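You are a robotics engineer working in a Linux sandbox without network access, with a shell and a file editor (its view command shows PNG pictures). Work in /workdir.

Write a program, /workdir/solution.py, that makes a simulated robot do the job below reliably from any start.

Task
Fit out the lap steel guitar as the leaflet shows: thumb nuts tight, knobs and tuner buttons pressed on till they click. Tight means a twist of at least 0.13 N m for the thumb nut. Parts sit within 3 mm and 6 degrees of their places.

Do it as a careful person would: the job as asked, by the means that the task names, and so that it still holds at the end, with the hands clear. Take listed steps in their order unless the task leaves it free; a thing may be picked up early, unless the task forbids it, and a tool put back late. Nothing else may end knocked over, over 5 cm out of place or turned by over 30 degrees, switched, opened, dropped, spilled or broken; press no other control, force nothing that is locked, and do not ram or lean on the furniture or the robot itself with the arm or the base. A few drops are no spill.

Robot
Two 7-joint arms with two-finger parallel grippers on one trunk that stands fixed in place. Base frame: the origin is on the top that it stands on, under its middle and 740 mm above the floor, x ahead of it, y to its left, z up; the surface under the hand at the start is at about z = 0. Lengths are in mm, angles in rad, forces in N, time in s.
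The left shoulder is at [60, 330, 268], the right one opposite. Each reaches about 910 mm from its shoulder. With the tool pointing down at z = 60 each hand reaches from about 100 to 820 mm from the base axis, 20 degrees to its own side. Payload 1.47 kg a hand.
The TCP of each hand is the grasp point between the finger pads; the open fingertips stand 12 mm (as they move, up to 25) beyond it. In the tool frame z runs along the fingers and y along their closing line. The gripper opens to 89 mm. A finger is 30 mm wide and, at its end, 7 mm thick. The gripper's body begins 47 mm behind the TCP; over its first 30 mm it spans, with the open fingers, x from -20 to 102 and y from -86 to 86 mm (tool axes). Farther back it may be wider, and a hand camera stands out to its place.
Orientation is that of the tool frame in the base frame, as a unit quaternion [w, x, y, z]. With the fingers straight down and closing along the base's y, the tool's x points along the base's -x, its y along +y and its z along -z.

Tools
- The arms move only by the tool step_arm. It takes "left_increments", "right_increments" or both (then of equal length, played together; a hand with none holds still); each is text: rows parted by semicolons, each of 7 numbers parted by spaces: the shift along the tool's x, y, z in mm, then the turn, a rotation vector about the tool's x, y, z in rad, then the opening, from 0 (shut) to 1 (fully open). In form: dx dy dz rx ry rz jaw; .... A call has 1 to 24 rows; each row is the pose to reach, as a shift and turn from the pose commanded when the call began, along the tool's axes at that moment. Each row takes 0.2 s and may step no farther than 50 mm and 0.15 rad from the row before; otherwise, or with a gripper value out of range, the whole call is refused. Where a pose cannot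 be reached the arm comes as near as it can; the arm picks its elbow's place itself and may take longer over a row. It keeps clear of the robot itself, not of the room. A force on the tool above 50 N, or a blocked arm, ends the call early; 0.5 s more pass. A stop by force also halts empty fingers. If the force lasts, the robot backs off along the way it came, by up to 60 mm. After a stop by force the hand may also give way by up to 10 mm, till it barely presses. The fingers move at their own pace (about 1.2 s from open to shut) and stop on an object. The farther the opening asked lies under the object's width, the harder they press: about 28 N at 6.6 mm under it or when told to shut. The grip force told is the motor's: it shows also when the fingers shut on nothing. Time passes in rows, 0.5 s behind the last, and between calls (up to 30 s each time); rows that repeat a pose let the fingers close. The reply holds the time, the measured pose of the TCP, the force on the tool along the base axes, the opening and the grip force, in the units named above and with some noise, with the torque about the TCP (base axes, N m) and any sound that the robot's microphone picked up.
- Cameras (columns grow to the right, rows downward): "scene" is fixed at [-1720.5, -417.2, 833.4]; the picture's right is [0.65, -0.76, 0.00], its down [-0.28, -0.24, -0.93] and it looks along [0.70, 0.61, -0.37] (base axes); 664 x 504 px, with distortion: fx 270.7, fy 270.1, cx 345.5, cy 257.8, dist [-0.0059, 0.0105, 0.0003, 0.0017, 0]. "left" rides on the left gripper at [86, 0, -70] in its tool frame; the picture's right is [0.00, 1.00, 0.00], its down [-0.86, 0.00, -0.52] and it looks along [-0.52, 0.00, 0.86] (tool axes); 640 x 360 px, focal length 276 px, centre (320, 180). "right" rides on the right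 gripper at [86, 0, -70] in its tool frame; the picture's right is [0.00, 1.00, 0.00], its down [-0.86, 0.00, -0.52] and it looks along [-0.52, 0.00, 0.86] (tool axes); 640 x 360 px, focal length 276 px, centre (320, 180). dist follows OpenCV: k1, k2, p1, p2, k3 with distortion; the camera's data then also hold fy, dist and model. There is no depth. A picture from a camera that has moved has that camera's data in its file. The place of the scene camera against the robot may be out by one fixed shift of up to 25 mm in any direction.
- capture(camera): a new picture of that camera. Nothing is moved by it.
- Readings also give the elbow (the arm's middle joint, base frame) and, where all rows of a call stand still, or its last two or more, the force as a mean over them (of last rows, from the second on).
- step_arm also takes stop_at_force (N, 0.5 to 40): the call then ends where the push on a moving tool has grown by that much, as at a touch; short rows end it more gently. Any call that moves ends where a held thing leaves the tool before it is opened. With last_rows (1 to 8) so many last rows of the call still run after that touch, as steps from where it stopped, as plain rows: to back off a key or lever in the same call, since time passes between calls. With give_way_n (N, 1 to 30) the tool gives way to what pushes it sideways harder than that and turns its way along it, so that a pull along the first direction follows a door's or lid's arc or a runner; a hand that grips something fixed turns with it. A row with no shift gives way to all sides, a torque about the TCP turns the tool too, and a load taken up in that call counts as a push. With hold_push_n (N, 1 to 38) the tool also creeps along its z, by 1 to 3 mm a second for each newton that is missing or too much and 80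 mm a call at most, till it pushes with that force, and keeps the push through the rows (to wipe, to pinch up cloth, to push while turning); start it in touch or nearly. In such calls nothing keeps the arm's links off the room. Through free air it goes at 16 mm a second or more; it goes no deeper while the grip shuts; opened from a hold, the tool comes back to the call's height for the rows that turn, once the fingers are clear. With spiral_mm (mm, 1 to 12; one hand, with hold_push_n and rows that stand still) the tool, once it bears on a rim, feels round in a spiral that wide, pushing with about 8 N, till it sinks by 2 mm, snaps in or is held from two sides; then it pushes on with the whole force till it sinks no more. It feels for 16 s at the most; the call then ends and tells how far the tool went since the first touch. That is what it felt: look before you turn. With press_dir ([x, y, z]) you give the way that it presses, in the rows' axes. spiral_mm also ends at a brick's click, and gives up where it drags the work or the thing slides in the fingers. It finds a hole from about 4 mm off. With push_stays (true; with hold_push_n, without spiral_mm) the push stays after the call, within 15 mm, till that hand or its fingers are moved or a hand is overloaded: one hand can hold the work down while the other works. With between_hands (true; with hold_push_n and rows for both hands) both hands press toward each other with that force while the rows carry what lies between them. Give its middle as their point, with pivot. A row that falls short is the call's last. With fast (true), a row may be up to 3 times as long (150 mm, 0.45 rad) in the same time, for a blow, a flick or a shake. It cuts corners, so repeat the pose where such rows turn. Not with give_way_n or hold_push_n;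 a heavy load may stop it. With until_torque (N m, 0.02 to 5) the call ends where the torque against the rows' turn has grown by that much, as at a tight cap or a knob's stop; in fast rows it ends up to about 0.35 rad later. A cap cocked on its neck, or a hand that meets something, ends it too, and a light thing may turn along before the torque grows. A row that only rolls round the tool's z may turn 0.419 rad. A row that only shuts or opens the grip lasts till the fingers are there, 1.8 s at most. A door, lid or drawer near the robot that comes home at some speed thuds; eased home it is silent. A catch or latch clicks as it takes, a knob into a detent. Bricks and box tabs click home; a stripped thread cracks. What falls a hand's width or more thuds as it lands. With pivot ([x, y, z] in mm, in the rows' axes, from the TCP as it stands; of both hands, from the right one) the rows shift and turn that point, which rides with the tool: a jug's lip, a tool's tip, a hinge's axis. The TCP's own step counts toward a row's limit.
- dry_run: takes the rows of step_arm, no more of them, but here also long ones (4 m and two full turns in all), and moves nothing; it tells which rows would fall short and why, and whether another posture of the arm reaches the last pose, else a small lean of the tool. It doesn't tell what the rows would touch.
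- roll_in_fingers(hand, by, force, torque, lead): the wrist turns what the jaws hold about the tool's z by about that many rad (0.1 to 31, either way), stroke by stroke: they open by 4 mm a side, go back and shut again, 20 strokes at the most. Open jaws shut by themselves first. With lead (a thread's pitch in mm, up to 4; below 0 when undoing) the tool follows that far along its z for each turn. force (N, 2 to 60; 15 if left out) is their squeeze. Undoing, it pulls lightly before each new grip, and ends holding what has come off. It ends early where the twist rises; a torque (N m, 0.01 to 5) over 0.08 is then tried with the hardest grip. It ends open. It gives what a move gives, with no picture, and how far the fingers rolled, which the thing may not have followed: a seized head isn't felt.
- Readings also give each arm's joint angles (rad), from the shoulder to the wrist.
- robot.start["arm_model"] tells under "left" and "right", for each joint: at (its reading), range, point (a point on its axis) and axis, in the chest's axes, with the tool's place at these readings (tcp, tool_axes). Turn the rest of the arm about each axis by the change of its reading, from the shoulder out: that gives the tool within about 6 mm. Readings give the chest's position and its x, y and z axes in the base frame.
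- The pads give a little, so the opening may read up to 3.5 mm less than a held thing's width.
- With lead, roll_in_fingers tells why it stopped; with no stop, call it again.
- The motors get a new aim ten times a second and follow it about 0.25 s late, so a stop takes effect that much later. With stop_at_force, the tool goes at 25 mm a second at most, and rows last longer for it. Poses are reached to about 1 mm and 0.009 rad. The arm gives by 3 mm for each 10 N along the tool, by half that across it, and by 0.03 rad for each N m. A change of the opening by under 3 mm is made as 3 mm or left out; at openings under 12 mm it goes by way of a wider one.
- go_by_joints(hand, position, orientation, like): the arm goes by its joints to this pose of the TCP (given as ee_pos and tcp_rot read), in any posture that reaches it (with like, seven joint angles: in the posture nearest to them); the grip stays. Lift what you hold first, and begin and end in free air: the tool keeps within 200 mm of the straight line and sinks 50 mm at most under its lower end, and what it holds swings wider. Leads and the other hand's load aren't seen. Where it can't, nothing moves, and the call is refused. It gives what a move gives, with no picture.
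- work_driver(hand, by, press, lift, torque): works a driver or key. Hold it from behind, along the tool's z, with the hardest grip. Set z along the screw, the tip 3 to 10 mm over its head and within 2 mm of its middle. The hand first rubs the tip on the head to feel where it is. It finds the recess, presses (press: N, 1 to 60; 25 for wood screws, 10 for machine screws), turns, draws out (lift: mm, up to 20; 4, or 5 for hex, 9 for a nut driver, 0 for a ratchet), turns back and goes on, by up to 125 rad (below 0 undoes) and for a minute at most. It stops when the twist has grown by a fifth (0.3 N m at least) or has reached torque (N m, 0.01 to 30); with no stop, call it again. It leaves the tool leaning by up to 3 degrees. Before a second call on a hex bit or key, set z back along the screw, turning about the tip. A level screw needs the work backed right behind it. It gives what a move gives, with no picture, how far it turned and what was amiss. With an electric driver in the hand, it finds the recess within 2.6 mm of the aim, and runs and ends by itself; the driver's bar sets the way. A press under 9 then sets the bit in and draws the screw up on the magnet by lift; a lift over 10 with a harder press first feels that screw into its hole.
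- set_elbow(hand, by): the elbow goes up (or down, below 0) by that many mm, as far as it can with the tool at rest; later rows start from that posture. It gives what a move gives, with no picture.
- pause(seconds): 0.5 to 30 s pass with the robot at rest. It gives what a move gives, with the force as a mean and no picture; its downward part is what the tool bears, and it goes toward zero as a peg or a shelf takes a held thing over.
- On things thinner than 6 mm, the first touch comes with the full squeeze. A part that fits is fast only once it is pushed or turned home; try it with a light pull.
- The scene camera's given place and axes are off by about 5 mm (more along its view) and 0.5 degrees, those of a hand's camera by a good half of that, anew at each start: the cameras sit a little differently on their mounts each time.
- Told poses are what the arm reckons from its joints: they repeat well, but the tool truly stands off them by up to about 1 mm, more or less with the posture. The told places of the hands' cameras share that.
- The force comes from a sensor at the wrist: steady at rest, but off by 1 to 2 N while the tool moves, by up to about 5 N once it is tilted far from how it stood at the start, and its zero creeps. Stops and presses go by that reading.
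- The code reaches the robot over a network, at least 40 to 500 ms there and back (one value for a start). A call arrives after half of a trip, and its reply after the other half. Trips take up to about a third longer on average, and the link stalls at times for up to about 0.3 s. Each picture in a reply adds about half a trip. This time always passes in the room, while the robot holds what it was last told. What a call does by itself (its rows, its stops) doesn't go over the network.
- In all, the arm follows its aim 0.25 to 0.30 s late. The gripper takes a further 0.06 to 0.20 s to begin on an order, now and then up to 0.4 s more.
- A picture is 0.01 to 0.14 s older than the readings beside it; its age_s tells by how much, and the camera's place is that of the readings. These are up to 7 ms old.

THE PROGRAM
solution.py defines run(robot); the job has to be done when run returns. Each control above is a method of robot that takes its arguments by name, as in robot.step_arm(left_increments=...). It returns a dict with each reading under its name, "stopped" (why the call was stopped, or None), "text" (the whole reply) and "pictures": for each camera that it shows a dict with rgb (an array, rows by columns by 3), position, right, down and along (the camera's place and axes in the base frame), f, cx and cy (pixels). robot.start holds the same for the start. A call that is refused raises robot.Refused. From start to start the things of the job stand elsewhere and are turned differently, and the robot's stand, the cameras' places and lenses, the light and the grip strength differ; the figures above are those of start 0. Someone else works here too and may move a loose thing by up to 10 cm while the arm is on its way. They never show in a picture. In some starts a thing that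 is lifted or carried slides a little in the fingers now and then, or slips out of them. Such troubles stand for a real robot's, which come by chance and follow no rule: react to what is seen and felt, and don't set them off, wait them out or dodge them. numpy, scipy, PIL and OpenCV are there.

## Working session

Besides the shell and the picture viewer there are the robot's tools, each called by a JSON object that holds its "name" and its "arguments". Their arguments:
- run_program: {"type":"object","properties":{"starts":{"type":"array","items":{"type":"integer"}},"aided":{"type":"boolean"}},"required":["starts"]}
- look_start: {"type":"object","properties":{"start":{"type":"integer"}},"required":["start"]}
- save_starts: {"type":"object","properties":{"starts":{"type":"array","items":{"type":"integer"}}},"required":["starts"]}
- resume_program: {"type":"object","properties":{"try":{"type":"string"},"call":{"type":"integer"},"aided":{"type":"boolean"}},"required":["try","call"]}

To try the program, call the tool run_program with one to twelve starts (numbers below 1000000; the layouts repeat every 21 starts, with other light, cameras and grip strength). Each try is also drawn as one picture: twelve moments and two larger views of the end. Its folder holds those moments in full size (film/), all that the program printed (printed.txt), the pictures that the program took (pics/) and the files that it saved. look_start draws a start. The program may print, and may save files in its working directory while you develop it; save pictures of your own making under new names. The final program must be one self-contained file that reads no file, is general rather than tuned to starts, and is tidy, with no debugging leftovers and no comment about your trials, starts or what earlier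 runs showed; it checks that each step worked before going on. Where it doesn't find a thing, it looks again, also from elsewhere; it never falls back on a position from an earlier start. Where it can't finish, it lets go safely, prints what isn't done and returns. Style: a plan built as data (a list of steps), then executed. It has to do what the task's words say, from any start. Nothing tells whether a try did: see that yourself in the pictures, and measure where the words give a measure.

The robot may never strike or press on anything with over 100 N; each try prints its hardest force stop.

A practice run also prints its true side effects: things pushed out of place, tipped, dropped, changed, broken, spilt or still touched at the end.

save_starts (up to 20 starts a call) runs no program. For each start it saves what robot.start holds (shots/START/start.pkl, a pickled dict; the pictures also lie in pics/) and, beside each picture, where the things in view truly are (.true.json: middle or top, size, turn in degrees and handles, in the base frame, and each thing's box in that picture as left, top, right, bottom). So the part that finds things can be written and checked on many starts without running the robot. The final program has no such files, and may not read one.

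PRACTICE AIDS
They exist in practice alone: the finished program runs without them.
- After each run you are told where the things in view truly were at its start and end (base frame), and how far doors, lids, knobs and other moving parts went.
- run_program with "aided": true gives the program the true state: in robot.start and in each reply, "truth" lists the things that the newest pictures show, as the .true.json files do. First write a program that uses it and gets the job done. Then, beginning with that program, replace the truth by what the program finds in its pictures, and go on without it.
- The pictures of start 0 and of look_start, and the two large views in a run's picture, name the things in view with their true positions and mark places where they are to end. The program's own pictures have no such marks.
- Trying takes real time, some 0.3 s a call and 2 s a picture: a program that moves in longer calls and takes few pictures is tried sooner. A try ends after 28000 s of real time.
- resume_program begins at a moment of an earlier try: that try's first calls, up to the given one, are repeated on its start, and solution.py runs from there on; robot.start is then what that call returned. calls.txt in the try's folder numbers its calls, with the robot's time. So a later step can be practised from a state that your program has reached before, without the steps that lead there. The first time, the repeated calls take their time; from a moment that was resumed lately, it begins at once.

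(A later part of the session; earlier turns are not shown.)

```bash
cd /workdir && cat src/a_geometry.py src/b_shapes.py
```

```text
"""Fits out the lap steel guitar with two arms and their hand cameras.

The job is the list PLAN. Every thing is known by its shape alone: it is found by its colour and placed exactly by
laying its edges over the pictures. Lengths are in mm, forces in N, and angles in degrees unless a name says rad.
"""
import math
from contextlib import suppress
from dataclasses import dataclass
from functools import lru_cache
from itertools import product

import cv2
import numpy as np
from scipy.spatial.transform import Rotation

# ------------------------------------------------------------------------------------------------------- poses

UP = np.array([0.0, 0.0, 1.0])


def frame(axes, place):
    T = np.eye(4)
    T[:3, :3], T[:3, 3] = axes, place
    return T


def pose(x=0, y=0, z=0, yaw=0, pitch=0, roll=0):
    return frame(Rotation.from_euler("ZYX", [yaw, pitch, roll], degrees=True).as_matrix(), [x, y, z])


def inverse(T):
    return frame(T[:3, :3].T, -T[:3, :3].T @ T[:3, 3])


def apply(T, points):
    return np.asarray(points, float) @ T[:3, :3].T + T[:3, 3]


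def shifted(T, by):
    return frame(T[:3, :3], T[:3, 3] + by)


def nudged(T, step, about):
    """T after a shift step[:3] and a turn step[3:] (rotation vector, rad) about the given point."""
    turn = Rotation.from_rotvec(step[3:]).as_matrix()
    return frame(turn @ T[:3, :3], turn @ (T[:3, 3] - about) + about + step[:3])


def rotation_rad(T):
    return Rotation.from_matrix(T[:3, :3]).as_rotvec()


def offset(a, b):
    """How far two poses are apart: in mm, and in degrees."""
    return np.linalg.norm(a[:3, 3] - b[:3, 3]), math.degrees(np.linalg.norm(rotation_rad(inverse(a) @ b)))


def angle_between(a, b):
    return math.degrees(math.acos(np.clip(np.dot(a, b), -1, 1)))


def yaw_of(T, axis=0):
    return math.degrees(math.atan2(T[1, axis], T[0, axis]))


def tilt_of(T):
    return angle_between(T[:3, 2], UP)


def tool_pose(x, y, z, heading, lean=0):
    """Fingers down, with the camera on the side of `heading` and the wrist leaning that way by `lean`."""
    return pose(x, y, z, heading, lean, 180)


# ------------------------------------------------------------------------------------------------------ solids
# A solid is a row: its axes (9), middle (3), half sizes (3) and the radius of its upright corners (1).


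def solid(T, size, radius=0):
    return np.r_[T[:3, :3].ravel(), T[:3, 3], np.divide(size, 2), radius][None]


def block(x, y, bottom, top, length, width, radius=0, yaw=0):
    return solid(pose(x, y, (bottom + top) / 2, yaw), [length, width, top - bottom], radius)


def post(x, y, bottom, top, radius):
    return block(x, y, bottom, top, 2 * radius, 2 * radius, radius)


def joined(*groups):
    return np.vstack([np.zeros((0, 16)), *groups])


def placed(T, solids):
    axes = (T[:3, :3] @ solids[:, :9].reshape(-1, 3, 3)).reshape(-1, 9)
    return np.hstack([axes, apply(T, solids[:, 9:12]), solids[:, 12:]])


def swollen(solids, by):
    return solids + np.r_[np.zeros(12), [by] * 4]


def in_solid_axes(solids, points):
    return (points[None] - solids[:, None, 9:12]) @ solids[:, :9].reshape(-1, 3, 3)


def distances(solids, points):
    """The signed distance from each solid (rows) to each point (columns)."""
    radius = solids[:, 15:]
    x, y, z = np.moveaxis(np.abs(in_solid_axes(solids, points)) - solids[:, None, 12:15], 2, 0)

    def corner(a, b):
        return np.hypot(np.maximum(a, 0), np.maximum(b, 0)) + np.minimum(np.maximum(a, b), 0)

    return corner(corner(x + radius, y + radius) - radius, z)


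def clearance(solids, points, limit=30.0):
    """The least distance between the solids and the points, told up to the limit."""
    middle = (points.min(0) + points.max(0)) / 2
    near = distances(solids, middle[None])[:, 0] < np.linalg.norm(points - middle, axis=1).max() + limit
    return float(distances(solids[near], points).min(initial=limit))


def tops(solids):
    return solids[:, 11] + (np.abs(solids[:, 6:9]) * solids[:, 12:15]).sum(1)


def hidden(solids, points, eye, margin=0.5):
    """Which points the solids hide from the eye. Round solids count as eight-sided."""
    sides = np.array([[1, 0, 0], [0, 1, 0], [0, 0, 1], [0.7071, 0.7071, 0], [0.7071, -0.7071, 0]]).T
    slant = (solids[:, 12:14].sum(1) - 2 * solids[:, 15]) * 0.7071 + solids[:, 15]
    half = np.column_stack([solids[:, 12:15], slant, slant])[:, None] + margin
    start = in_solid_axes(solids, eye[None]) @ sides
    way = in_solid_axes(solids, points) @ sides - start + 1e-9
    a, b = (-half - start) / way, (half - start) / way
    enters, leaves = np.minimum(a, b).max(2), np.maximum(a, b).min(2)
    return ((enters < leaves) & (leaves > 0) & (enters < 1 - 2 / np.linalg.norm(points - eye, axis=1))).any(0)


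def skin(solids, most=7, spacing=4.0):
    """Points spread over the surfaces of the solids."""
    points = []
    for row in solids:
        half, radius = row[12:15], row[15]
        counts = np.clip(np.ceil(2 * half / spacing).astype(int) + 1, 2, most)
        grid = np.stack(np.meshgrid(*[np.linspace(-1, 1, n) for n in counts]), -1).reshape(-1, 3)
        grid = grid[np.abs(grid).max(1) > 0.999] * half
        over = np.sign(grid[:, :2]) * np.maximum(np.abs(grid[:, :2]) - (half[:2] - radius), 0)
        grid[:, :2] -= over * np.maximum(1 - radius / (np.linalg.norm(over, axis=1, keepdims=True) + 1e-9), 0)
        points.append(grid @ row[:9].reshape(3, 3).T + row[9:12])
    return np.vstack(points)


# ------------------------------------------------------------------------------------------------------- edges
# An edge point is a row: its place (3), its direction (3), the normals of the two faces that meet there (6),
# whether it shows only on the outline (1), and whether it bounds a dark (1) or a bright (-1) mark, or neither (0).

DARK, BRIGHT = 1, -1


def line(a, b, faces=(UP, UP), outline=0, mark=0, gap=2.5):
    a, b = np.array(a, float), np.array(b, float)
    length = np.linalg.norm(b - a)
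    count = max(2, round(length / gap))
    along = 0.06 + 0.88 * (np.arange(count)[:, None] + 0.5) / count
    return np.hstack([a + along * (b - a), np.tile(np.r_[(b - a) / length, *faces, outline, mark], (count, 1))])


def polygon(corners, z, mark=0, gap=2.5):
    """A flat figure that faces up, with its corners counterclockwise."""
    return np.vstack([line([*a, z], [*b, z], mark=mark, gap=gap) for a, b in zip(corners, np.roll(corners, -1, 0))])


def corners_of(x, y, length, width):
    return np.array([[1, -1], [1, 1], [-1, 1], [-1, -1]]) * [length / 2, width / 2] + [x, y]


def stripe(x, z, length, width, mark, gap):
    """The two long sides of a thin line that runs along y."""
    ends = corners_of(x, 0, width, length)
    return np.vstack([line([*ends[i], z], [*ends[i + 1], z], mark=mark, gap=gap) for i in (0, 2)])


def box(length, width, bottom, top, gap=2.5):
    """The twelve edges of a box; the long ones are sampled more thinly, so that the ends have a say."""
    corners = corners_of(0, 0, length, width)
    normals = [[1, 0, 0], [0, 1, 0], [-1, 0, 0], [0, -1, 0]]
    edges = []
    for i, (a, b) in enumerate(zip(corners, np.roll(corners, -1, 0))):
        step = gap * (1.5 if i % 2 else 0.8)
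        edges += [line([*a, top], [*b, top], (normals[i], UP), gap=step),
                  line([*a, bottom], [*b, bottom], (normals[i], -UP), gap=step),
                  line([*a, bottom], [*a, top], (normals[i], normals[i - 1]), outline=1, gap=gap)]
    return np.vstack(edges)


def ring(x, y, z, radius, count=12, faces=((0, 1), (0, 1)), outline=0, mark=0):
    """A level circle; each face's normal is given as (outward, up)."""
    angle = (np.arange(count) + 0.5) * 2 * np.pi / count
    out = np.column_stack([np.cos(angle), np.sin(angle), 0 * angle])
    return np.hstack([[x, y, z] + radius * out, np.cross(UP, out), *[out * a + UP * b for a, b in faces],
                      np.tile([outline, mark], (count, 1))])


def flank(x, y, low, high, gap=1.5, facets=24):
    """The outline of a cone's side between two (radius, height) points."""
    def out(i):
        return np.array([math.cos(2 * math.pi * i / facets), math.sin(2 * math.pi * i / facets), 0])

    def normal(i):
        return out(i) * (high[1] - low[1]) + UP * (low[0] - high[0])

    return np.vstack([line([x, y, low[1]] + low[0] * out(i), [x, y, high[1]] + high[0] * out(i),
                           (normal(i - 0.5), normal(i + 0.5)), outline=1, gap=gap) for i in range(facets)])


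def turned(*profile):
    """The edges of a round part, from its (radius, height) profile, bottom to top."""
    steps = list(zip(profile, profile[1:]))
    normals = [(0, -1)] + [(b[1] - a[1], a[0] - b[0]) for a, b in steps] + [(0, 1)]
    rings = [ring(0, 0, z, r, 32, normals[i:i + 2], outline=0 < i < len(steps)) for i, (r, z) in enumerate(profile)]
    return np.vstack(rings + [flank(0, 0, a, b) for a, b in steps if b[1] - a[1] > 2])


def moved(T, edges):
    turned_vectors = (edges[:, :12].reshape(-1, 3) @ T[:3, :3].T).reshape(-1, 12)
    turned_vectors[:, :3] += T[:3, 3]
    return np.hstack([turned_vectors, edges[:, 12:]])


# -------------------------------------------------------------------------------------------------------- hand

FULL_OPENING = 88.8
FINGER_HALF_WIDTH = 15
CAMERA = pose(86, 0, -70, 90, 0, -31.15)


def fingertip(opening):
    """How far the fingertips stand beyond the TCP."""
    return math.sqrt(55 ** 2 - (35.5 - (FULL_OPENING - opening) / 2) ** 2) - 30


def finger_solids(opening):
    """The fingers and their links, in the tool frame."""
    tip, solids = fingertip(opening), []
    base = np.array([opening / 2 + 9, tip - 41])
    knuckle = np.array([48 + 0.32 * opening, -38 - 0.36 * opening]) + [-3, 0]
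    link, (y, z) = knuckle - base, (knuckle + base) / 2
    for side in (-1, 1):
        solids += [block(0, side * (opening / 2 + 3.5), tip - 11, tip, 2 * FINGER_HALF_WIDTH, 7),
                   block(0, side * (opening / 2 + 6), tip - 44, tip - 11, 2 * FINGER_HALF_WIDTH + 1, 12),
                   solid(pose(0, side * y, z, roll=side * math.degrees(math.atan2(link[1], link[0]))),
                         [19, np.linalg.norm(link) + 20, 20])]
    return joined(*solids)


PALM = joined(block(0, 0, -100, -47, 62, 102, 12), block(0, 0, -165, -100, 76, 102, 25),
              block(-45, 0, -122, -85, 26, 36), solid(pose(92, 0, -83, pitch=-31), [32, 32, 32]),
              block(55, 0, -110, -92, 60, 30), post(0, 0, -270, -165, 41))
PALM_SKIN = skin(PALM, 5)


@lru_cache(maxsize=None)
def finger_skin(opening):
    return skin(finger_solids(opening), 6, 6.0)


# ------------------------------------------------------------------------------------------------------ shapes
# A part's origin is the middle of its underside and its x runs along it. The body's y runs toward its head.
# A colour is a range of log(red / green), of log(green / blue) and of log(green), each less that of the table.

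CREAM = ((-0.30, -0.10), (-0.35, 0.0), (-0.5, 1.0))
STEEL = ((-0.35, -0.10), (-0.50, -0.05), (-1.0, 1.0))
BLACK = ((-0.35, -0.08), (-0.50, -0.08), (-3.0, -0.5))
BRASS = ((-0.15, 0.14), (0.35, 2.0), (-1.0, 1.0))
MAROON = ((-0.03, 0.45), (-0.45, -0.03), (-2.0, -0.5))
SLATE = ((-1.2, -0.35), (-0.9, -0.25), (-1.5, 0.3))
MAHOGANY = ((0.17, 0.50), (0.10, 0.60), (-0.9, 0.3))


@dataclass(eq=False)
class Shape:
    name: str
    size: tuple
    colour: tuple
    edges: list
    solids: list
    repeat: int = 180  # the turn about z after which it looks the same; 0 if it is round
    grip_height: float = 0.0  # the fingertips stay this far above its underside
    stand: np.ndarray = None  # the rest that it is laid out on, if any

    def __post_init__(self):
        self.edges, self.solids = np.vstack(self.edges), joined(*self.solids)
        self.round = self.repeat == 0
        self.middle = np.array([0, 0, self.size[2] / 2])
        cloud = np.random.default_rng(0).uniform(-0.5, 0.5, (3000, 3)) * self.size + self.middle
        self.core = cloud[distances(self.solids, cloud).min(0) < -1.2][:250]
        self.skin = skin(self.solids, 25)
        first, second = (self.edges[:, i:i + 3] @ [0.53, 0.07, 0.85] > 0 for i in (6, 9))
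        facing = np.where(self.edges[:, 12] > 0, first != second, first | second)
        self.edges_in_view = facing.sum() * min(1, 200 / max(self.size))
        self.tumbles = self.size[1] < 2 * self.size[2]  # it may come to lie on its side or upside down


def stand(span, width):
    return joined(block(0, 0, 0, 9, span, 9), *[block(end * span / 2, 0, 0, 12, 10, width) for end in (-1, 1)])


def holes(z, radius, xs, mark=0):
    return [ring(x, 0, z, radius, 12, mark=mark) for x in xs]


def bore(radius):
    """The mouth of a hole in a part's underside."""
    return moved(pose(roll=180), ring(0, 0, 0, radius, 20, mark=DARK))


def fretboard_edges():
    frets = 212.5 - 578.5 * (1 - 2 ** (-np.arange(22) / 12))
    inlays = [(n, 0) for n in (3, 5, 7, 9, 15, 17, 19)] + [(12, -12.8), (12, 12.8)]
    diamond = np.array([[4.7, 0], [0, 10], [-4.7, 0], [0, -10]])
    return [box(410, 58, 0, 6, 6), *holes(6, 3, (162.5, -147.5), DARK),
            *[stripe(x, 6, 54, 2.3, BRIGHT, 13) for x in frets[1:]],
            *[polygon(diamond + [(frets[n - 1] + frets[n]) / 2, y], 6, BRIGHT, 6) for n, y in inlays]]


def bridge_edges():
    slopes = [(0, -1, 1), (0, 1, 1)]
    gables = [line([x, 4.85 * slope[1], 12], [x, 0, 16.9], ((x, 0, 0), slope)) for x in (-19.2, 19.2) for slope in slopes]
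    return [box(83.5, 25.7, 0.2, 12, 3), *holes(12, 3.1, (-30, 30)), polygon(corners_of(0, 0, 38.4, 9.7), 12), *gables,
            line([-19.2, 0, 16.9], [19.2, 0, 16.9], slopes), *[moved(pose(x), bore(3.1)) for x in (-30, 30)]]


def body_edges():
    side = np.array([(48, -380), (60, -378.4), (71, -372.3), (80, -362), (84, -347), (84, -208), (82.3, -192),
                     (78.8, -176), (63.5, -131), (45.7, -80), (40.6, -63), (37.7, -47), (36.6, -30), (34.2, 230),
                     (36.2, 245), (41.3, 268), (44, 283), (43.5, 355), (42.4, 368), (37.4, 377.5), (27, 380)])
    outline = np.vstack([side, side[::-1] * [-1, 1]])
    edges = [line([*a, z], [*b, z], ([b[1] - a[1], a[0] - b[0], 0], face), outline=1, gap=12)
             for a, b in zip(outline, np.roll(outline, -1, 0)) for z, face in ((39.5, UP), (0, -UP))]
    edges += [ring(x, -363.1, 40, 2, 8, mark=DARK) for x in STRINGS]
    edges += [polygon(corners_of(0, -273, 70.9, 22.7), 40), polygon(corners_of(0, 245, 58.6, 8.5), 40)]
    edges += [line([-15, y, 40], [15, y, 40]) for y in (271, 371)]
    edges += [flank(x, y, (2.55, 46), (2.55, 56), 2.5) for x, y in STUDS]
    for x, y in TUNERS:
        edges += [polygon(corners_of(x, y, 17.9, 20.1), 48), flank(x, y, (2.3, 52), (2.3, 57))]
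    for x, y in POTS:
        edges += [flank(x, y, (2.85, 45), (2.85, 52), 2), ring(x, y, 56.2, 1.85, 8)]
    for x, y in DOWELS:
        edges += [ring(x, y, 40, 2.75, 10, ((1, 0), (1, 0))), ring(x, y, 46, 1.85, 8)]
    return edges


STRINGS = range(-25, 26, 10)
DOWELS = [(0, 195), (0, -115)]
STUDS = [(-30, -337), (30, -337)]
POTS = [(64, -217), (64, -277)]
TUNERS = [(x, y) for x in (28, -28) for y in (357, 321, 285)]

BODY = Shape("body", (168, 760, 40), MAHOGANY, body_edges(),
             [block(0, -277, 0, 40, 168, 206, 35), block(0, 90, 0, 40, 73, 580), block(0, 320, 0, 40, 88, 120, 15),
              *[block(side * 36, -136, 0, 40, 54, 160, yaw=side * 19) for side in (-1, 1)],
              *[block(x, y, 40, 48, 18, 20) for x, y in TUNERS], *[post(x, y, 48, 60, 2.4) for x, y in TUNERS],
              *[post(x, y, 40, 60, 2.6) for x, y in STUDS], *[post(x, y, 40, 56, 2.9) for x, y in POTS],
              *[post(x, y, 40, 46, 2.8) for x, y in DOWELS]], repeat=360)
BULK = BODY.solids[BODY.solids[:, 12] > 5]  # without the pins, which go through parts
HOLLOWS = joined(block(0, -273, 26, 41, 71, 23), block(0, 245, 32, 41, 59, 9))
# The slanted and curved stretches of the outline tell too little about the body's place along its length.
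SHARP = (BODY.edges[:, 2] >= 40) | (np.abs(BODY.edges[:, 3:5]).max(1) > 0.9999)
BODY_MARKS = Shape("body", BODY.size, MAHOGANY, [BODY.edges[SHARP]], [BODY.solids], repeat=360)
FRETBOARD = Shape("fretboard", (410, 58, 6), BLACK, fretboard_edges(), [block(0, 0, 0, 6, 410, 58)],
                  repeat=360, grip_height=1.2, stand=stand(260, 70))
NUT_BAR = Shape("bone nut bar", (58, 8, 23), CREAM,
                [box(57.7, 7.9, 0.4, 22.8), *[stripe(0.96 * x, 23, 6, 1.1, DARK, 2) for x in STRINGS]],
                [block(0, 0, 0, 23, 58, 8)], grip_height=16.5)
PICKUP = Shape("pickup", (70, 22, 29), BLACK, [box(69, 21.2, 0.7, 28.4, 3), *holes(29.3, 2.7, STRINGS, BRIGHT)],
               [block(0, 0, 0, 29, 70, 22)], grip_height=17)
PLATE = Shape("control plate", (104, 28, 4), STEEL, [box(103.7, 27.7, 0.3, 3.9, 3), *holes(4, 3.35, (-30, 30))],
              [block(0, 0, 0, 4, 104, 28)], grip_height=0.7, stand=stand(70, 40))
SURROUND = Shape("pickup surround", (88, 42, 9), CREAM,
                 [box(87.7, 41.6, 0.5, 8.85, 3), polygon(corners_of(0, 0, 71.2, 23.4), 8.9, gap=3)],
                 [block(x, 0, 0, 9, 8.5, 42) for x in (-39.75, 39.75)]
                 + [block(0, y, 0, 9, 88, 9.5) for y in (-16.25, 16.25)], grip_height=2)
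BRIDGE = Shape("bridge", (84, 26, 17), STEEL, bridge_edges(),
               [block(0, 0, 0, 12, 84, 26), solid(pose(z=12, roll=45), [38.4, 7, 7])], grip_height=3)
THUMB_NUT = Shape("thumb nut", (18, 18, 14), BRASS,
                  [turned((9.05, 0.7), (9.05, 12.4), (8.5, 14)), ring(0, 0, 14, 2.55, 20, mark=DARK), bore(3.25)],
                  [post(0, 0, 0, 14, 9)], repeat=0, grip_height=7)
KNOB = Shape("control knob", (23, 23, 18), MAROON, [turned((11.45, 0), (11.5, 14.4), (10, 18)), bore(3.3)],
             [post(0, 0, 0, 18, 11.5)], repeat=0, grip_height=8)
BUTTON = Shape("tuner button", (16, 16, 19), CREAM, [turned((7.5, 0), (8, 4), (8, 15), (6.05, 19)), bore(2.8)],
               [post(0, 0, 0, 19, 8)], repeat=0, grip_height=8)

BYSTANDERS = [Shape("packet of strings", (110, 110, 18), SLATE, [box(110, 110, 0, 18, 5)], [block(0, 0, 0, 18, 114, 114)]),
              Shape("tin of wax", (90, 90, 32), STEEL, [ring(0, 0, 31.5, 44.5, 60)], [post(0, 0, 0, 33, 46)], repeat=0)]

ROBOT = joined(*[post(60, y, 0, top, radius) for y in (-330, 330) for top, radius in ((330, 49), (9, 63))],
               post(0, 0, 0, 55, 50), post(0, 0, 55, 85, 42), block(-5, 0, 78, 108, 150, 56), post(0, 0, 108, 500, 25))
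TABLE = block(0, 0, -50, 0, 3000, 3000)
BACKDROP = solid(pose(100, 0, 0, pitch=28) @ pose(100, 0, 140), [200, 900, 320])  # room left for the leaflet's easel
```

```bash
cd /workdir && cat src/c_vision.py src/d_arm.py
```

```text
# ------------------------------------------------------------------------------------------------------ vision


def sample(image, pixels, method=cv2.INTER_LINEAR):
    return cv2.remap(image, pixels.astype("f4"), None, method)


class View:
    """A picture of a hand camera, prepared for comparing shapes with it."""

    def __init__(self, arm, picture):
        self.arm = arm
        rgb = picture["rgb"].astype("f4")
        self.size = np.array(rgb.shape[1::-1])
        self.focal, self.centre = picture["f"], np.array([picture["cx"], picture["cy"]]) - 0.5
        axes = Rotation.from_matrix(np.array([picture[k] for k in ("right", "down", "along")]).T).as_matrix()
        self.told = frame(axes, picture["position"]) @ inverse(CAMERA)
        self.fingers = finger_solids(arm.opening)
        self.tone = cv2.GaussianBlur(np.sqrt(rgb + 6), (0, 0), 0.6)
        red, green, blue = cv2.split(np.log(cv2.GaussianBlur(rgb, (0, 0), 0.7) + 8))
        self.colour, self.likenesses = cv2.merge([red - green, green - blue, green]), {}
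        across, down = (cv2.Sobel(self.tone, -1, *order) / 8 for order in ((1, 0), (0, 1)))
        a, b, c = (across ** 2).sum(2), (down ** 2).sum(2), (across * down).sum(2)
        self.grain = cv2.GaussianBlur(cv2.merge([a - b, 2 * c]) / (a + b + 0.1)[..., None], (0, 0), 1.0)

    @property
    def tool(self):
        return shifted(self.told, -self.arm.camera_bias)

    @property
    def camera(self):
        return self.tool @ self.arm.mount

    def project(self, points):
        local = apply(inverse(self.camera), points)
        return local[..., :2] / np.maximum(local[..., 2:], 1) * self.focal + self.centre

    def pixel_rates(self, points, about):
        """How the pixels of the points move with a shift, and with a turn about the given point: (n, 2, 6)."""
        camera = self.camera
        local = apply(inverse(camera), points)
        shift = (camera[:3, :2].T - (local[:, :2] / local[:, 2:])[..., None] * camera[:3, 2])
        shift *= self.focal / local[:, 2, None, None]
        return np.concatenate([shift, np.cross((points - about)[:, None], shift)], 2)

    def pixel_moves(self, points, about, steps):
        return np.moveaxis(self.pixel_rates(points, about) @ steps, 2, 0)

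    def shows(self, points, others):
        """Which points lie in the picture with nothing before them."""
        pixels = self.project(points)
        seen = ((pixels > 6) & (pixels < self.size - 7)).all(1)
        seen[seen] = ~hidden(joined(others, placed(self.tool, self.fingers)), points[seen], self.camera[:3, 3])
        return seen

    def visible(self, edges, others):
        sight = self.camera[:3, 3] - edges[:, :3]
        first, second = (edges[:, 6:9] * sight).sum(1) > 0, (edges[:, 9:12] * sight).sum(1) > 0
        side_on = np.linalg.norm(np.cross(edges[:, 3:6], sight), axis=1) > 0.2 * np.linalg.norm(sight, axis=1)
        edges = edges[np.where(edges[:, 12] > 0, first != second, first | second) & side_on]
        return edges[self.shows(edges[:, :3], others)]

    def across(self, edges):
        """The pixels of the edge points, and the unit normals of the edges there."""
        pixels = self.project(edges[:, :3])
        way = self.project(edges[:, :3] + 0.1 * edges[:, 3:6]) - pixels
        return pixels, way[:, ::-1] * [-1, 1] / (np.linalg.norm(way, axis=1, keepdims=True) + 1e-12)

    def match(self, edges, reach, about):
        """For each edge point: how far off (px) the picture's edge lies, how clear it is, and the point's rates."""
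        if not len(edges):
            return np.zeros(0), np.zeros(0), np.zeros((0, 6))
        pixels, normals = self.across(edges)
        steps = np.arange(-reach - 1, reach + 1.01, 0.25)
        scan = pixels[:, None] + normals[:, None] * steps[:, None]
        along = normals[:, None, ::-1] * [1, -1]
        profile = sum(sample(self.tone, scan + along * side, cv2.INTER_CUBIC) for side in (-0.7, 0, 0.7)) / 3
        change = profile[:, 6:] - profile[:, :-6]
        slope, steps = np.linalg.norm(change, axis=2), steps[4:-4]
        before, here, after = slope[:, :-2], slope[:, 1:-1], slope[:, 2:]
        peak = (here > before) & (here >= after) & (change[:, 1:-1].sum(2) * edges[:, 13:] >= 0)
        best = np.arange(len(edges)), (peak * here * np.exp(-0.5 * (steps / reach) ** 2)).argmax(1)
        fine = 0.5 * (after[best] - before[best]) / np.maximum(2 * here[best] - before[best] - after[best], 1e-6)
        clear = peak[best] * here[best] ** 2 / (here[best] ** 2 + 0.6 ** 2)
        rates = np.einsum("ni,nij->nj", normals, self.pixel_rates(edges[:, :3], about))
        return steps[best[1]] + 0.25 * np.clip(fine, -1, 1), clear, rates

    def likeness(self, colour):
        """Per pixel, from 0 to 1, how well it agrees with a range of colours told against the table's."""
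        if colour not in self.likenesses:
            low, high = np.array(colour, "f4").T + self.arm.table_colour
            excess = np.maximum(np.maximum(low - self.colour, self.colour - high), 0) / np.float32([0.03, 0.05, 0.15])
            self.likenesses[colour] = np.exp(-0.5 * (excess ** 2).sum(2))
        return self.likenesses[colour]

    def uncovered(self, others):
        """Per pixel, 1 where neither the fingers nor the given solids are."""
        mask = np.ones(self.size[::-1], "f4")
        for row in joined(others, placed(self.tool, self.fingers)):
            points = skin(row[None], 5 if row[15] else 3)
            points = points[apply(inverse(self.camera), points)[:, 2] > 10]
            if len(points) > 2:
                cv2.fillConvexPoly(mask, cv2.convexHull(np.int32(self.project(points).round())), 0)
        return mask


def table_colour(views):
    """The colour in which one camera sees the table."""
    grid = np.array([[x, y, 0] for x in range(100, 331, 10) for y in range(-450, 451, 10)], float)
    seen = [sample(view.colour, view.project(grid)[None])[0][view.shows(grid, ROBOT)] for view in views]
    if sum(map(len, seen)) < 100:
        raise Trouble("too little of the table was seen")
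    return np.median(np.vstack(seen), 0)


@dataclass
class Sighting:
    pose: np.ndarray
    fit: float = 0.0  # the share of the edges in view that the pictures bear out
    share: float = 0.0  # the number of edge points in view, against those of the whole shape
    colour: float = 0.0

    @property
    def score(self):
        return self.fit * min(1.0, self.share / 0.5) * min(1.0, 0.5 + self.colour)

    @property
    def evidence(self):
        """Grows with each edge that is borne out, so it also tells a marked face from a plain one."""
        return (self.fit - 0.4) * self.share * min(1.0, 0.5 + self.colour)


SURE = 0.45  # a sighting with a lower score is not believed
SCATTER = np.vstack([np.zeros(6), np.random.default_rng(0).uniform(-2, 2, (1500, 6))])


def edge_weights(miss, clear, reach):
    return clear / (1 + (miss / (0.2 * reach + 0.1)) ** 2) / 0.5 ** 2


def agreement(shape, T, views, others, steps):
    """For each small step (6 by n) away from the pose T, how well the shape's edges then run with the pictures' grain."""
    total, count = np.zeros(steps.shape[1]), 0
    for view in views:
        edges = view.visible(moved(T, shape.edges), others)
        edges = edges[::len(edges) // 160 + 1]
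        if len(edges):
            pixels, normals = view.across(edges)
            nx, ny = normals.T
            grain = sample(view.grain, pixels + view.pixel_moves(edges[:, :3], apply(T, shape.middle), steps))
            total += grain[..., 0] @ (nx * nx - ny * ny) + grain[..., 1] @ (2 * nx * ny)
            count += len(edges)
    return total / max(count, 12)


def locate(shape, guess, views, others, spread, axes=np.eye(3)):
    """Lays a shape's edges over the views. `spread` tells how far the guess may be off along and about `axes`."""
    to_world = np.kron(np.eye(2), axes) * np.multiply(spread, [1, 1, 1] + [math.pi / 180] * 3)
    middle = apply(guess, shape.middle)
    scores = agreement(shape, guess, views, others, to_world @ SCATTER.T)
    x = SCATTER[np.argmax(scores - 0.004 * (SCATTER ** 2).sum(1))].copy()

    for reach in (3, 2.5, 2, 1.5, 1.5):
        T = nudged(guess, to_world @ x, middle)
        if reach > 2:
            seen = [view.visible(moved(T, shape.edges), others) for view in views]
            seen = [moved(inverse(T), edges) for edges in seen]
        found = [view.match(moved(T, edges), reach, apply(T, shape.middle)) for view, edges in zip(views, seen)]
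        miss, clear, rates = (np.concatenate(column) for column in zip(*found))
        if len(miss) < 12:
            return Sighting(guess)
        rates, step = rates @ to_world, np.zeros(6)
        for _ in range(4):
            weights = edge_weights(miss - rates @ step, clear, reach) * min(1, 60 / (len(miss) + 1))
            step = np.linalg.solve(rates.T @ (weights[:, None] * rates) + np.eye(6), rates.T @ (weights * miss) - x)
        x += step
    T = nudged(guess, to_world @ x, middle)
    fit = (clear * np.exp(-0.5 * ((miss - rates @ step) / 0.7) ** 2)).mean()
    return Sighting(T, fit, len(miss) / shape.edges_in_view, colour_match(shape, T, views, others))


def top_layer(shape, T):
    """Points just under the surface that is up when the shape lies at T."""
    points = apply(T, shape.core)
    return points[np.argsort(-points[:, 2])[:50]]


def colour_match(shape, T, views, others):
    """How well the pictures have the shape's colour where it would be."""
    points, values = top_layer(shape, T), [np.zeros(0)]
    for view in views:
        seen = points[view.shows(points, others)]
        if len(seen):
            values.append(sample(view.likeness(shape.colour), view.project(seen)[None])[0])
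    values = np.concatenate(values)
    return values.sum() / max(len(values), 1)


def patches(shape, rest, views, masks, area, count):
    """Where in the area (x0, y0, x1, y1) the colour has the outline of the shape when that lies as `rest`."""
    step = max(1.5, shape.size[0] / 130, shape.size[1] / 130)
    middle = np.r_[apply(rest, shape.middle)[:2], np.median(top_layer(shape, rest)[:, 2])]
    grid = np.stack(np.meshgrid(np.arange(area[0], area[2], step), np.arange(area[1], area[3], step), middle[2] + 2), -1)
    grid = grid[:, :, 0]
    evidence, weight = 0, 0.3
    for view, mask in zip(views, masks):
        pixels = view.project(grid)
        evidence, weight = evidence + sample(view.likeness(shape.colour) * mask, pixels), weight + sample(mask, pixels)
    evidence = evidence / weight

    length = max(shape.size)
    ticks = np.arange(-(length / 2 + 20) // step, (length / 2 + 20) // step + 2) * step
    ticks -= ticks.mean()
    disc = np.stack(np.meshgrid(ticks, ticks, middle[2]), -1)[:, :, 0]
    gap = distances(placed(shifted(rest, [-middle[0], -middle[1], 0]), shape.solids), disc.reshape(-1, 3)).min(0)
    inside, around = gap < 0, (gap > 4) & (gap < 10 + 2 * step)
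    stencil = (inside / inside.sum() - 0.7 * around / around.sum()).reshape(disc.shape[:2]).astype("f4")
    upright = abs(rest[2, 2]) > 0.9
    turns = [0] if shape.round and upright else np.arange(0, 360 if shape is BODY else 180, max(1.5, 250 / length))
    best, yaws = np.full(evidence.shape, -1.0, "f4"), np.zeros(evidence.shape)
    for yaw in turns:
        turn = cv2.getRotationMatrix2D(((len(ticks) - 1) / 2,) * 2, -yaw, 1)
        score = cv2.filter2D(evidence, -1, cv2.warpAffine(stencil, turn, stencil.shape), borderType=cv2.BORDER_CONSTANT)
        yaws[score > best] = yaw
        best = np.maximum(best, score)

    guesses = []
    while len(guesses) < count and best.max() > 0.12:
        row, column = np.unravel_index(best.argmax(), best.shape)
        guess = pose(*grid[row, column, :2], 0, yaws[row, column]) @ shifted(rest, [-middle[0], -middle[1], 0])
        guesses.append(guess)
        cv2.circle(best, (int(column), int(row)), int(max(10, min(shape.size[:2]) / 2) / step), -1, -1)
    return guesses


def lying_spread(shape, doubt):
    """The spread of a guess for a shape that lies flat and may be off by about `doubt` mm."""
    return [doubt, doubt, 0.05, 0.01, 0.01, 0.01 if shape.round else min(6.0, 120 * doubt / max(shape.size))]


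def find(shape, views, others, area, levels, count=1, hints=()):
    """The best sightings of a shape that stands upright in the area, at any of the levels, or near any of `hints`."""
    masks = [view.uncovered(others[tops(others) > min(levels) + 4]) for view in views]
    guesses = [guess for z in levels for guess in patches(shape, pose(z=z), views, masks, area, count + 3)]
    if shape.repeat == 360:
        guesses += [guess @ pose(yaw=180) for guess in guesses]
    sightings = []
    for guess in [*hints, *guesses]:
        sighting = locate(shape, guess, views, others, lying_spread(shape, 2 + max(shape.size) / 80))
        sightings.append(locate(shape, sighting.pose, views, others, lying_spread(shape, 1.5)))
    kept = []
    for sighting in sorted(sightings, key=lambda s: -s.score):
        taken = joined(others, *[placed(other.pose, shape.solids) for other in kept])
        if len(kept) < count and sighting.score > SURE and clearance(taken, apply(sighting.pose, shape.core)) > -0.5:
            kept.append(sighting)
    return kept


def grope(shape, T, views, others, spread):
    """Works toward the pose that best covers the shape's colour and edges, by ever smaller trial steps."""
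    for size in 0.62 ** np.arange(6):
        steps = (SCATTER[:400] * size * np.multiply(spread, [1, 1, 1] + [math.pi / 180] * 3)).T
        middle, points, covered = apply(T, shape.middle), apply(T, shape.core[:90]), [np.zeros((400, 1))]
        for view in views:
            seen = points[view.shows(points, others)]
            if len(seen):
                covered.append(sample(view.likeness(shape.colour), view.project(seen) + view.pixel_moves(seen, middle, steps)))
        scores = np.hstack(covered).mean(1) + agreement(shape, T, views, others, steps)
        T = nudged(T, steps[:, np.argsort(-scores)[:6]].mean(1), middle)
    return T


def find_fallen(shape, views, others, area, hints=()):
    """Sightings, the best first, of a shape that may lie in the area in any attitude, on the table or on something."""
    _, width, height = shape.size
    attitudes = [pose()] + [pose(0, height / 2, width / 2, roll=90)] * (shape.tumbles and not shape.round)
    guesses, centre = list(hints), shape.core.mean(0)
    for level in (0, 20, 43):
        masks = [view.uncovered(others[tops(others) > level + 4]) for view in views]
        for T in [T for A in attitudes for T in patches(shape, shifted(A, level * UP), views, masks, area, 3)]:
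            turns = [T, T @ (pose(roll=180) if shape.tumbles else pose(yaw=180))]
            turns += [pose(yaw=yaw, roll=90) for yaw in range(0, 360, 60) if shape.round]
            guesses += [frame(turn[:3, :3], apply(T, centre)) @ pose(*-centre) for turn in turns]
    swing = min(15, 900 / max(shape.size))

    def refined(poses):
        poses = [grope(shape, T, views, others, [4, 4, 6, 12, 12, swing]) for T in poses]
        return sorted([locate(shape, T, views, others, [1, 1, 1, 3, 3, swing / 5]) for T in poses],
                      key=lambda s: -s.evidence)

    sightings = refined(guesses)
    for _ in range(2):
        slides = np.array([-0.06, 0, 0.06] if shape is FRETBOARD else [0]) * shape.size[0]
        again = refined([s.pose @ pose(x) for s in sightings[:4] for x in slides])
        sightings = sorted(sightings + again, key=lambda s: -s.evidence)
    return sightings


def levelled(shape, sighting, views, others, levels):
    """The sighting's pose, set exactly upright and onto one of the levels if the views bear that out."""
    T = sighting.pose
    z = min([*levels, T[2, 3]], key=lambda level: abs(level - T[2, 3]) or 2.5)
    flat = locate(shape, pose(*apply(T, shape.middle)[:2], z, yaw_of(T)), views, others, lying_spread(shape, 1.5))
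    return flat.pose if tilt_of(T) < 20 and flat.fit > sighting.fit - 0.1 + tilt_of(T) / 150 else T


def calibrate(body, T, views, others, doubt):
    """Finds the body and the true place of each camera on its hand together, from views of it from many sides."""
    arms = list({view.arm.side: view.arm for view in views}.values())
    spread = np.r_[[10, 10, 0.02, 1e-5, 1e-5, 0.05], np.tile([3, 3, 5, 0.005, 0.005, 0.005], len(arms))]
    normal, pull = np.diag(spread ** -2.0), np.zeros(len(spread))
    for view in views:
        alone = locate(body, T, [view], others, [doubt] * 3 + [0.1, 0.1, 0.3])
        if alone.fit < 0.3:
            continue
        camera = view.camera
        edges = view.visible(moved(alone.pose, body.edges), others)
        miss, clear, rates = view.match(edges, 1.5, camera[:3, 3])
        weights = edge_weights(miss, clear, 1.5)
        pixels, normals = view.across(edges)
        miss += ((pixels - view.project(apply(T @ inverse(alone.pose), edges[:, :3]))) * normals).sum(1)
        wobble = np.diag([0.3 ** -2] * 3 + [0.001 ** -2] * 3)
        known = rates.T @ (weights[:, None] * rates)
        keep = wobble @ np.linalg.inv(known + wobble)
        effect, at = np.zeros((6, len(spread))), 6 + 6 * arms.index(view.arm)
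        effect[:, :6] = np.eye(6)
        effect[:3, 3:6] = np.cross(np.eye(3), camera[:3, 3] - T[:3, 3]).T
        effect[:, at:at + 6] = -np.kron(np.eye(2), camera[:3, :3])
        normal += effect.T @ keep @ known @ effect
        pull += effect.T @ keep @ rates.T @ (weights * miss)
    step = np.linalg.solve(normal, pull)
    for arm, change in zip(arms, step[6:].reshape(-1, 6)):
        arm.mount = arm.mount @ nudged(np.eye(4), change, np.zeros(3))
    return nudged(T, step[:6], T[:3, 3])


# -------------------------------------------------------------------------------------------------------- arms

STIFFNESS = 2.3  # N for each mm that the tool is commanded into a surface below it
CLEAR_HEIGHT = 76.0  # what travels, fingers or part, stays this high: above all that stands on the body


class Trouble(Exception):
    """Something went wrong in a way that a fresh look and another try may mend."""


class Refusal(Trouble):
    """The robot would not make a move."""


class Chain:
    """The joints of one arm, as the robot describes them at the start."""

    def __init__(self, start, side):
        model = start["arm_model"][side]
        chest = frame(np.array(start["chest axes"]).T, start["chest position"])
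        self.sign = 1 if side == "right" else -1
        self.zero, (self.low, self.high) = np.array(model["at"]), np.array(model["range"]).T
        self.points, self.axes = apply(chest, model["point"]), np.array(model["axis"]) @ chest[:3, :3].T
        self.tool = chest @ frame(Rotation.from_matrix(np.array(model["tool_axes"]).T).as_matrix(), model["tcp"])
        self.shoulder = self.points[0]

    def forward(self, joints):
        """The tool's pose, and for each joint a point on its axis and the axis."""
        T, points, axes = np.eye(4), [], []
        turns = Rotation.from_rotvec(self.axes * (joints - self.zero)[:, None]).as_matrix()
        for point, axis, turn in zip(self.points, self.axes, turns):
            points.append(T[:3, :3] @ point + T[:3, 3])
            axes.append(T[:3, :3] @ axis)
            T = T @ frame(turn, point - turn @ point)
        return T @ self.tool, np.array(points), np.array(axes)

    def posture(self, tool):
        """Elbow-up joint angles (rad) for a tool pose, with the elbow swung aside only if need be; or None."""
        wrist = apply(tool, [0, 0, -247]) - self.shoulder
        if not 160 < np.linalg.norm(wrist) < 700:
            return None
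        bearing = self.sign * math.atan2(wrist[1], wrist[0])
        roll = bearing - self.sign * math.radians(yaw_of(tool))
        for swing in (0, 0.3, -0.3, 0.7, -0.7, 1.1, -1.1):
            joints = self.solve(tool, np.array([bearing - 0.8 * swing, -0.2, swing, 2.2, 0, 1.1, roll]))
            if joints is None or joints[3] > self.high[3] + 0.12:
                break
            if self.allows(joints):
                return joints
        return None

    def allows(self, joints):
        return (joints > self.low + 0.08).all() and (joints < self.high - 0.03).all()

    def sweep(self, a, b):
        """The tool's poses on the way from one posture to another."""
        return [self.forward(joints)[0] for joints in np.linspace(a, b, 3 + int(np.abs(b - a).max() / 0.07))]

    def legs(self, a, b):
        """Postures up to b, close enough to each other for the tool to keep near the straight line."""
        path = np.array([T[:3, 3] for T in self.sweep(a, b)])
        bow = np.linalg.norm(path - np.linspace(path[0], path[-1], len(path)), axis=1).max()
        if bow < 150 and path[:, 2].min() > min(path[0, 2], path[-1, 2]) - 30:
            return [b]
        return self.legs(a, (a + b) / 2) + self.legs((a + b) / 2, b)

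    def solve(self, tool, joints):
        for _ in range(20):
            T, points, axes = self.forward(joints)
            error = np.r_[(tool[:3, 3] - T[:3, 3]) / 300, rotation_rad(tool @ inverse(T))]
            if np.abs(error).max() < 1e-3:
                joints[6] = (joints[6] + np.pi) % (2 * np.pi) - np.pi
                return joints
            rates = np.vstack([np.cross(axes, T[:3, 3] - points).T / 300, axes.T]) * [1, 1, 0, 1, 1, 1, 1]
            step = rates.T @ np.linalg.solve(rates @ rates.T + 1e-3 * np.eye(6), error)
            joints = joints + step * min(1, 0.5 / np.abs(step).max())
        return None


class Arm:
    """One arm with its hand and camera. Moves are given in the base frame, and start from the measured pose."""

    def __init__(self, robot, side):
        self.robot, self.side, self.chain = robot, side, Chain(robot.start, side)
        self.outward = -self.chain.sign
        self.mount, self.table_colour = CAMERA, None
        self.camera_bias, self.bias_samples = np.zeros(3), []
        self.load, self.parked, self.clicked = None, False, False
        self.read(robot.start)
        self.jaw = self.opening

    def read(self, reply):
        w, x, y, z = reply[f"{self.side}_tcp_rot"]
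        self.pose = frame(Rotation.from_quat([x, y, z, w]).as_matrix(), reply[f"{self.side}_ee_pos"])
        self.joints = np.array(reply[f"{self.side}_joint angles"], float)
        self.opening = float(reply[f"{self.side}_opening"])
        self.force = np.array(reply[f"{self.side}_wrist_force"], float)
        self.time = reply["time"]

    def call(self, control, **arguments):
        try:
            reply = getattr(self.robot, control)(**arguments)
        except self.robot.Refused as refusal:
            raise Refusal(f"{control} was refused: {refusal}") from None
        if reply.get(f"{self.side}_ee_pos") is not None:
            self.read(reply)
        sounds = " ".join(row for row in reply["text"].splitlines() if row.startswith("heard"))
        self.clicked = self.clicked or "snap" in sounds or "click" in sounds
        if self.load and ("left the tool" in reply["text"] or self.opening < self.load.width - 4.5):
            grip, self.load = self.load, None
            grip.part.pose, grip.part.lost = self.pose @ inverse(grip.hold), True
            raise Trouble("the part slipped out of the fingers")
        return reply

    def rows(self, poses):
        steps = [inverse(self.pose) @ T for T in poses]
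        text = ";".join(" ".join(f"{v:.4f}" for v in (*T[:3, 3], *rotation_rad(T), self.jaw / FULL_OPENING))
                        for T in steps)
        return {f"{self.side}_increments": text}

    def follow(self, poses, **options):
        """Runs through the poses. Tells whether it got to the end without a stop."""
        reply = self.call("step_arm", **self.rows(poses[:24]), **options)
        if "out of reach" in reply["text"] and max(offset(self.pose, poses[:24][-1])) > 2.5:
            raise Trouble("a pose was out of reach")
        return not reply["stopped"] and (len(poses) <= 24 or self.follow(poses[24:], **options))

    def move(self, goal, step=30.0, **options):
        return self.follow(straight(self.pose, goal, step), **options)

    def shift(self, by, step=30.0, **options):
        return self.move(shifted(self.pose, by), step, **options)

    def rise(self, way, height=CLEAR_HEIGHT):
        """Backs away along the given direction till the fingers and their load are at the height."""
        lowest = apply(self.pose, self.outline())[:, 2].min()
        if lowest < height - 2 and not self.shift(way * (height - lowest) / way[2], 20):
            raise Trouble("the hand was stopped on its way up")

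    def outline(self):
        """Points on the fingers and on their load, in the tool frame."""
        load = [apply(inverse(self.load.hold), self.load.part.shape.skin[::5])] if self.load else []
        return np.vstack([finger_skin(round(self.opening))[::3], *load])

    def mirrored(self, x, y, z, heading, lean):
        """This hand's counterpart to a pose of the left hand."""
        return tool_pose(x, self.outward * y, z, self.outward * heading, lean)

    def reaches(self, goal):
        return "every row" in self.call("dry_run", **self.rows(straight(self.pose, goal, 12.0)[-24:]))["text"]

    def set_jaw(self, opening):
        opening = min(opening, FULL_OPENING)
        if abs(opening - self.jaw) > 1:
            self.jaw = opening
            self.follow([self.pose])

    def go(self, goal, joints):
        """Goes to a posture by the joints or, where the robot will not do that, along the same way in rows."""
        x, y, z, w = Rotation.from_matrix(goal[:3, :3]).as_quat().tolist()
        try:
            arrived = not self.call("go_by_joints", hand=self.side, position=goal[:3, 3].tolist(),
                                    orientation=[w, x, y, z], like=joints.tolist())["stopped"]
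        except Refusal:
            stops = [self.pose, *self.chain.sweep(self.joints, joints)[1:-1], goal]
            arrived = self.follow([T for a, b in zip(stops, stops[1:]) for T in straight(a, b, 45.0)])
        if not arrived:
            raise Trouble("a move was stopped")

    def look(self):
        view = View(self, self.call("capture", camera=self.side)["pictures"][self.side])
        self.bias_samples.append(view.told[:3, 3] - self.pose[:3, 3])
        self.camera_bias = np.median(self.bias_samples[:7], 0)
        self.pose = view.tool
        return view


def straight(start, goal, step):
    """Poses on the straight way from start to goal, at most `step` mm and 0.14 rad apart."""
    change = np.r_[goal[:3, 3] - start[:3, 3], rotation_rad(goal @ inverse(start))]
    count = max(1, math.ceil(np.linalg.norm(change[:3]) / step), math.ceil(np.linalg.norm(change[3:]) / 0.14))
    return [nudged(start, change * (i + 1) / count, start[:3, 3]) for i in range(count)]
```

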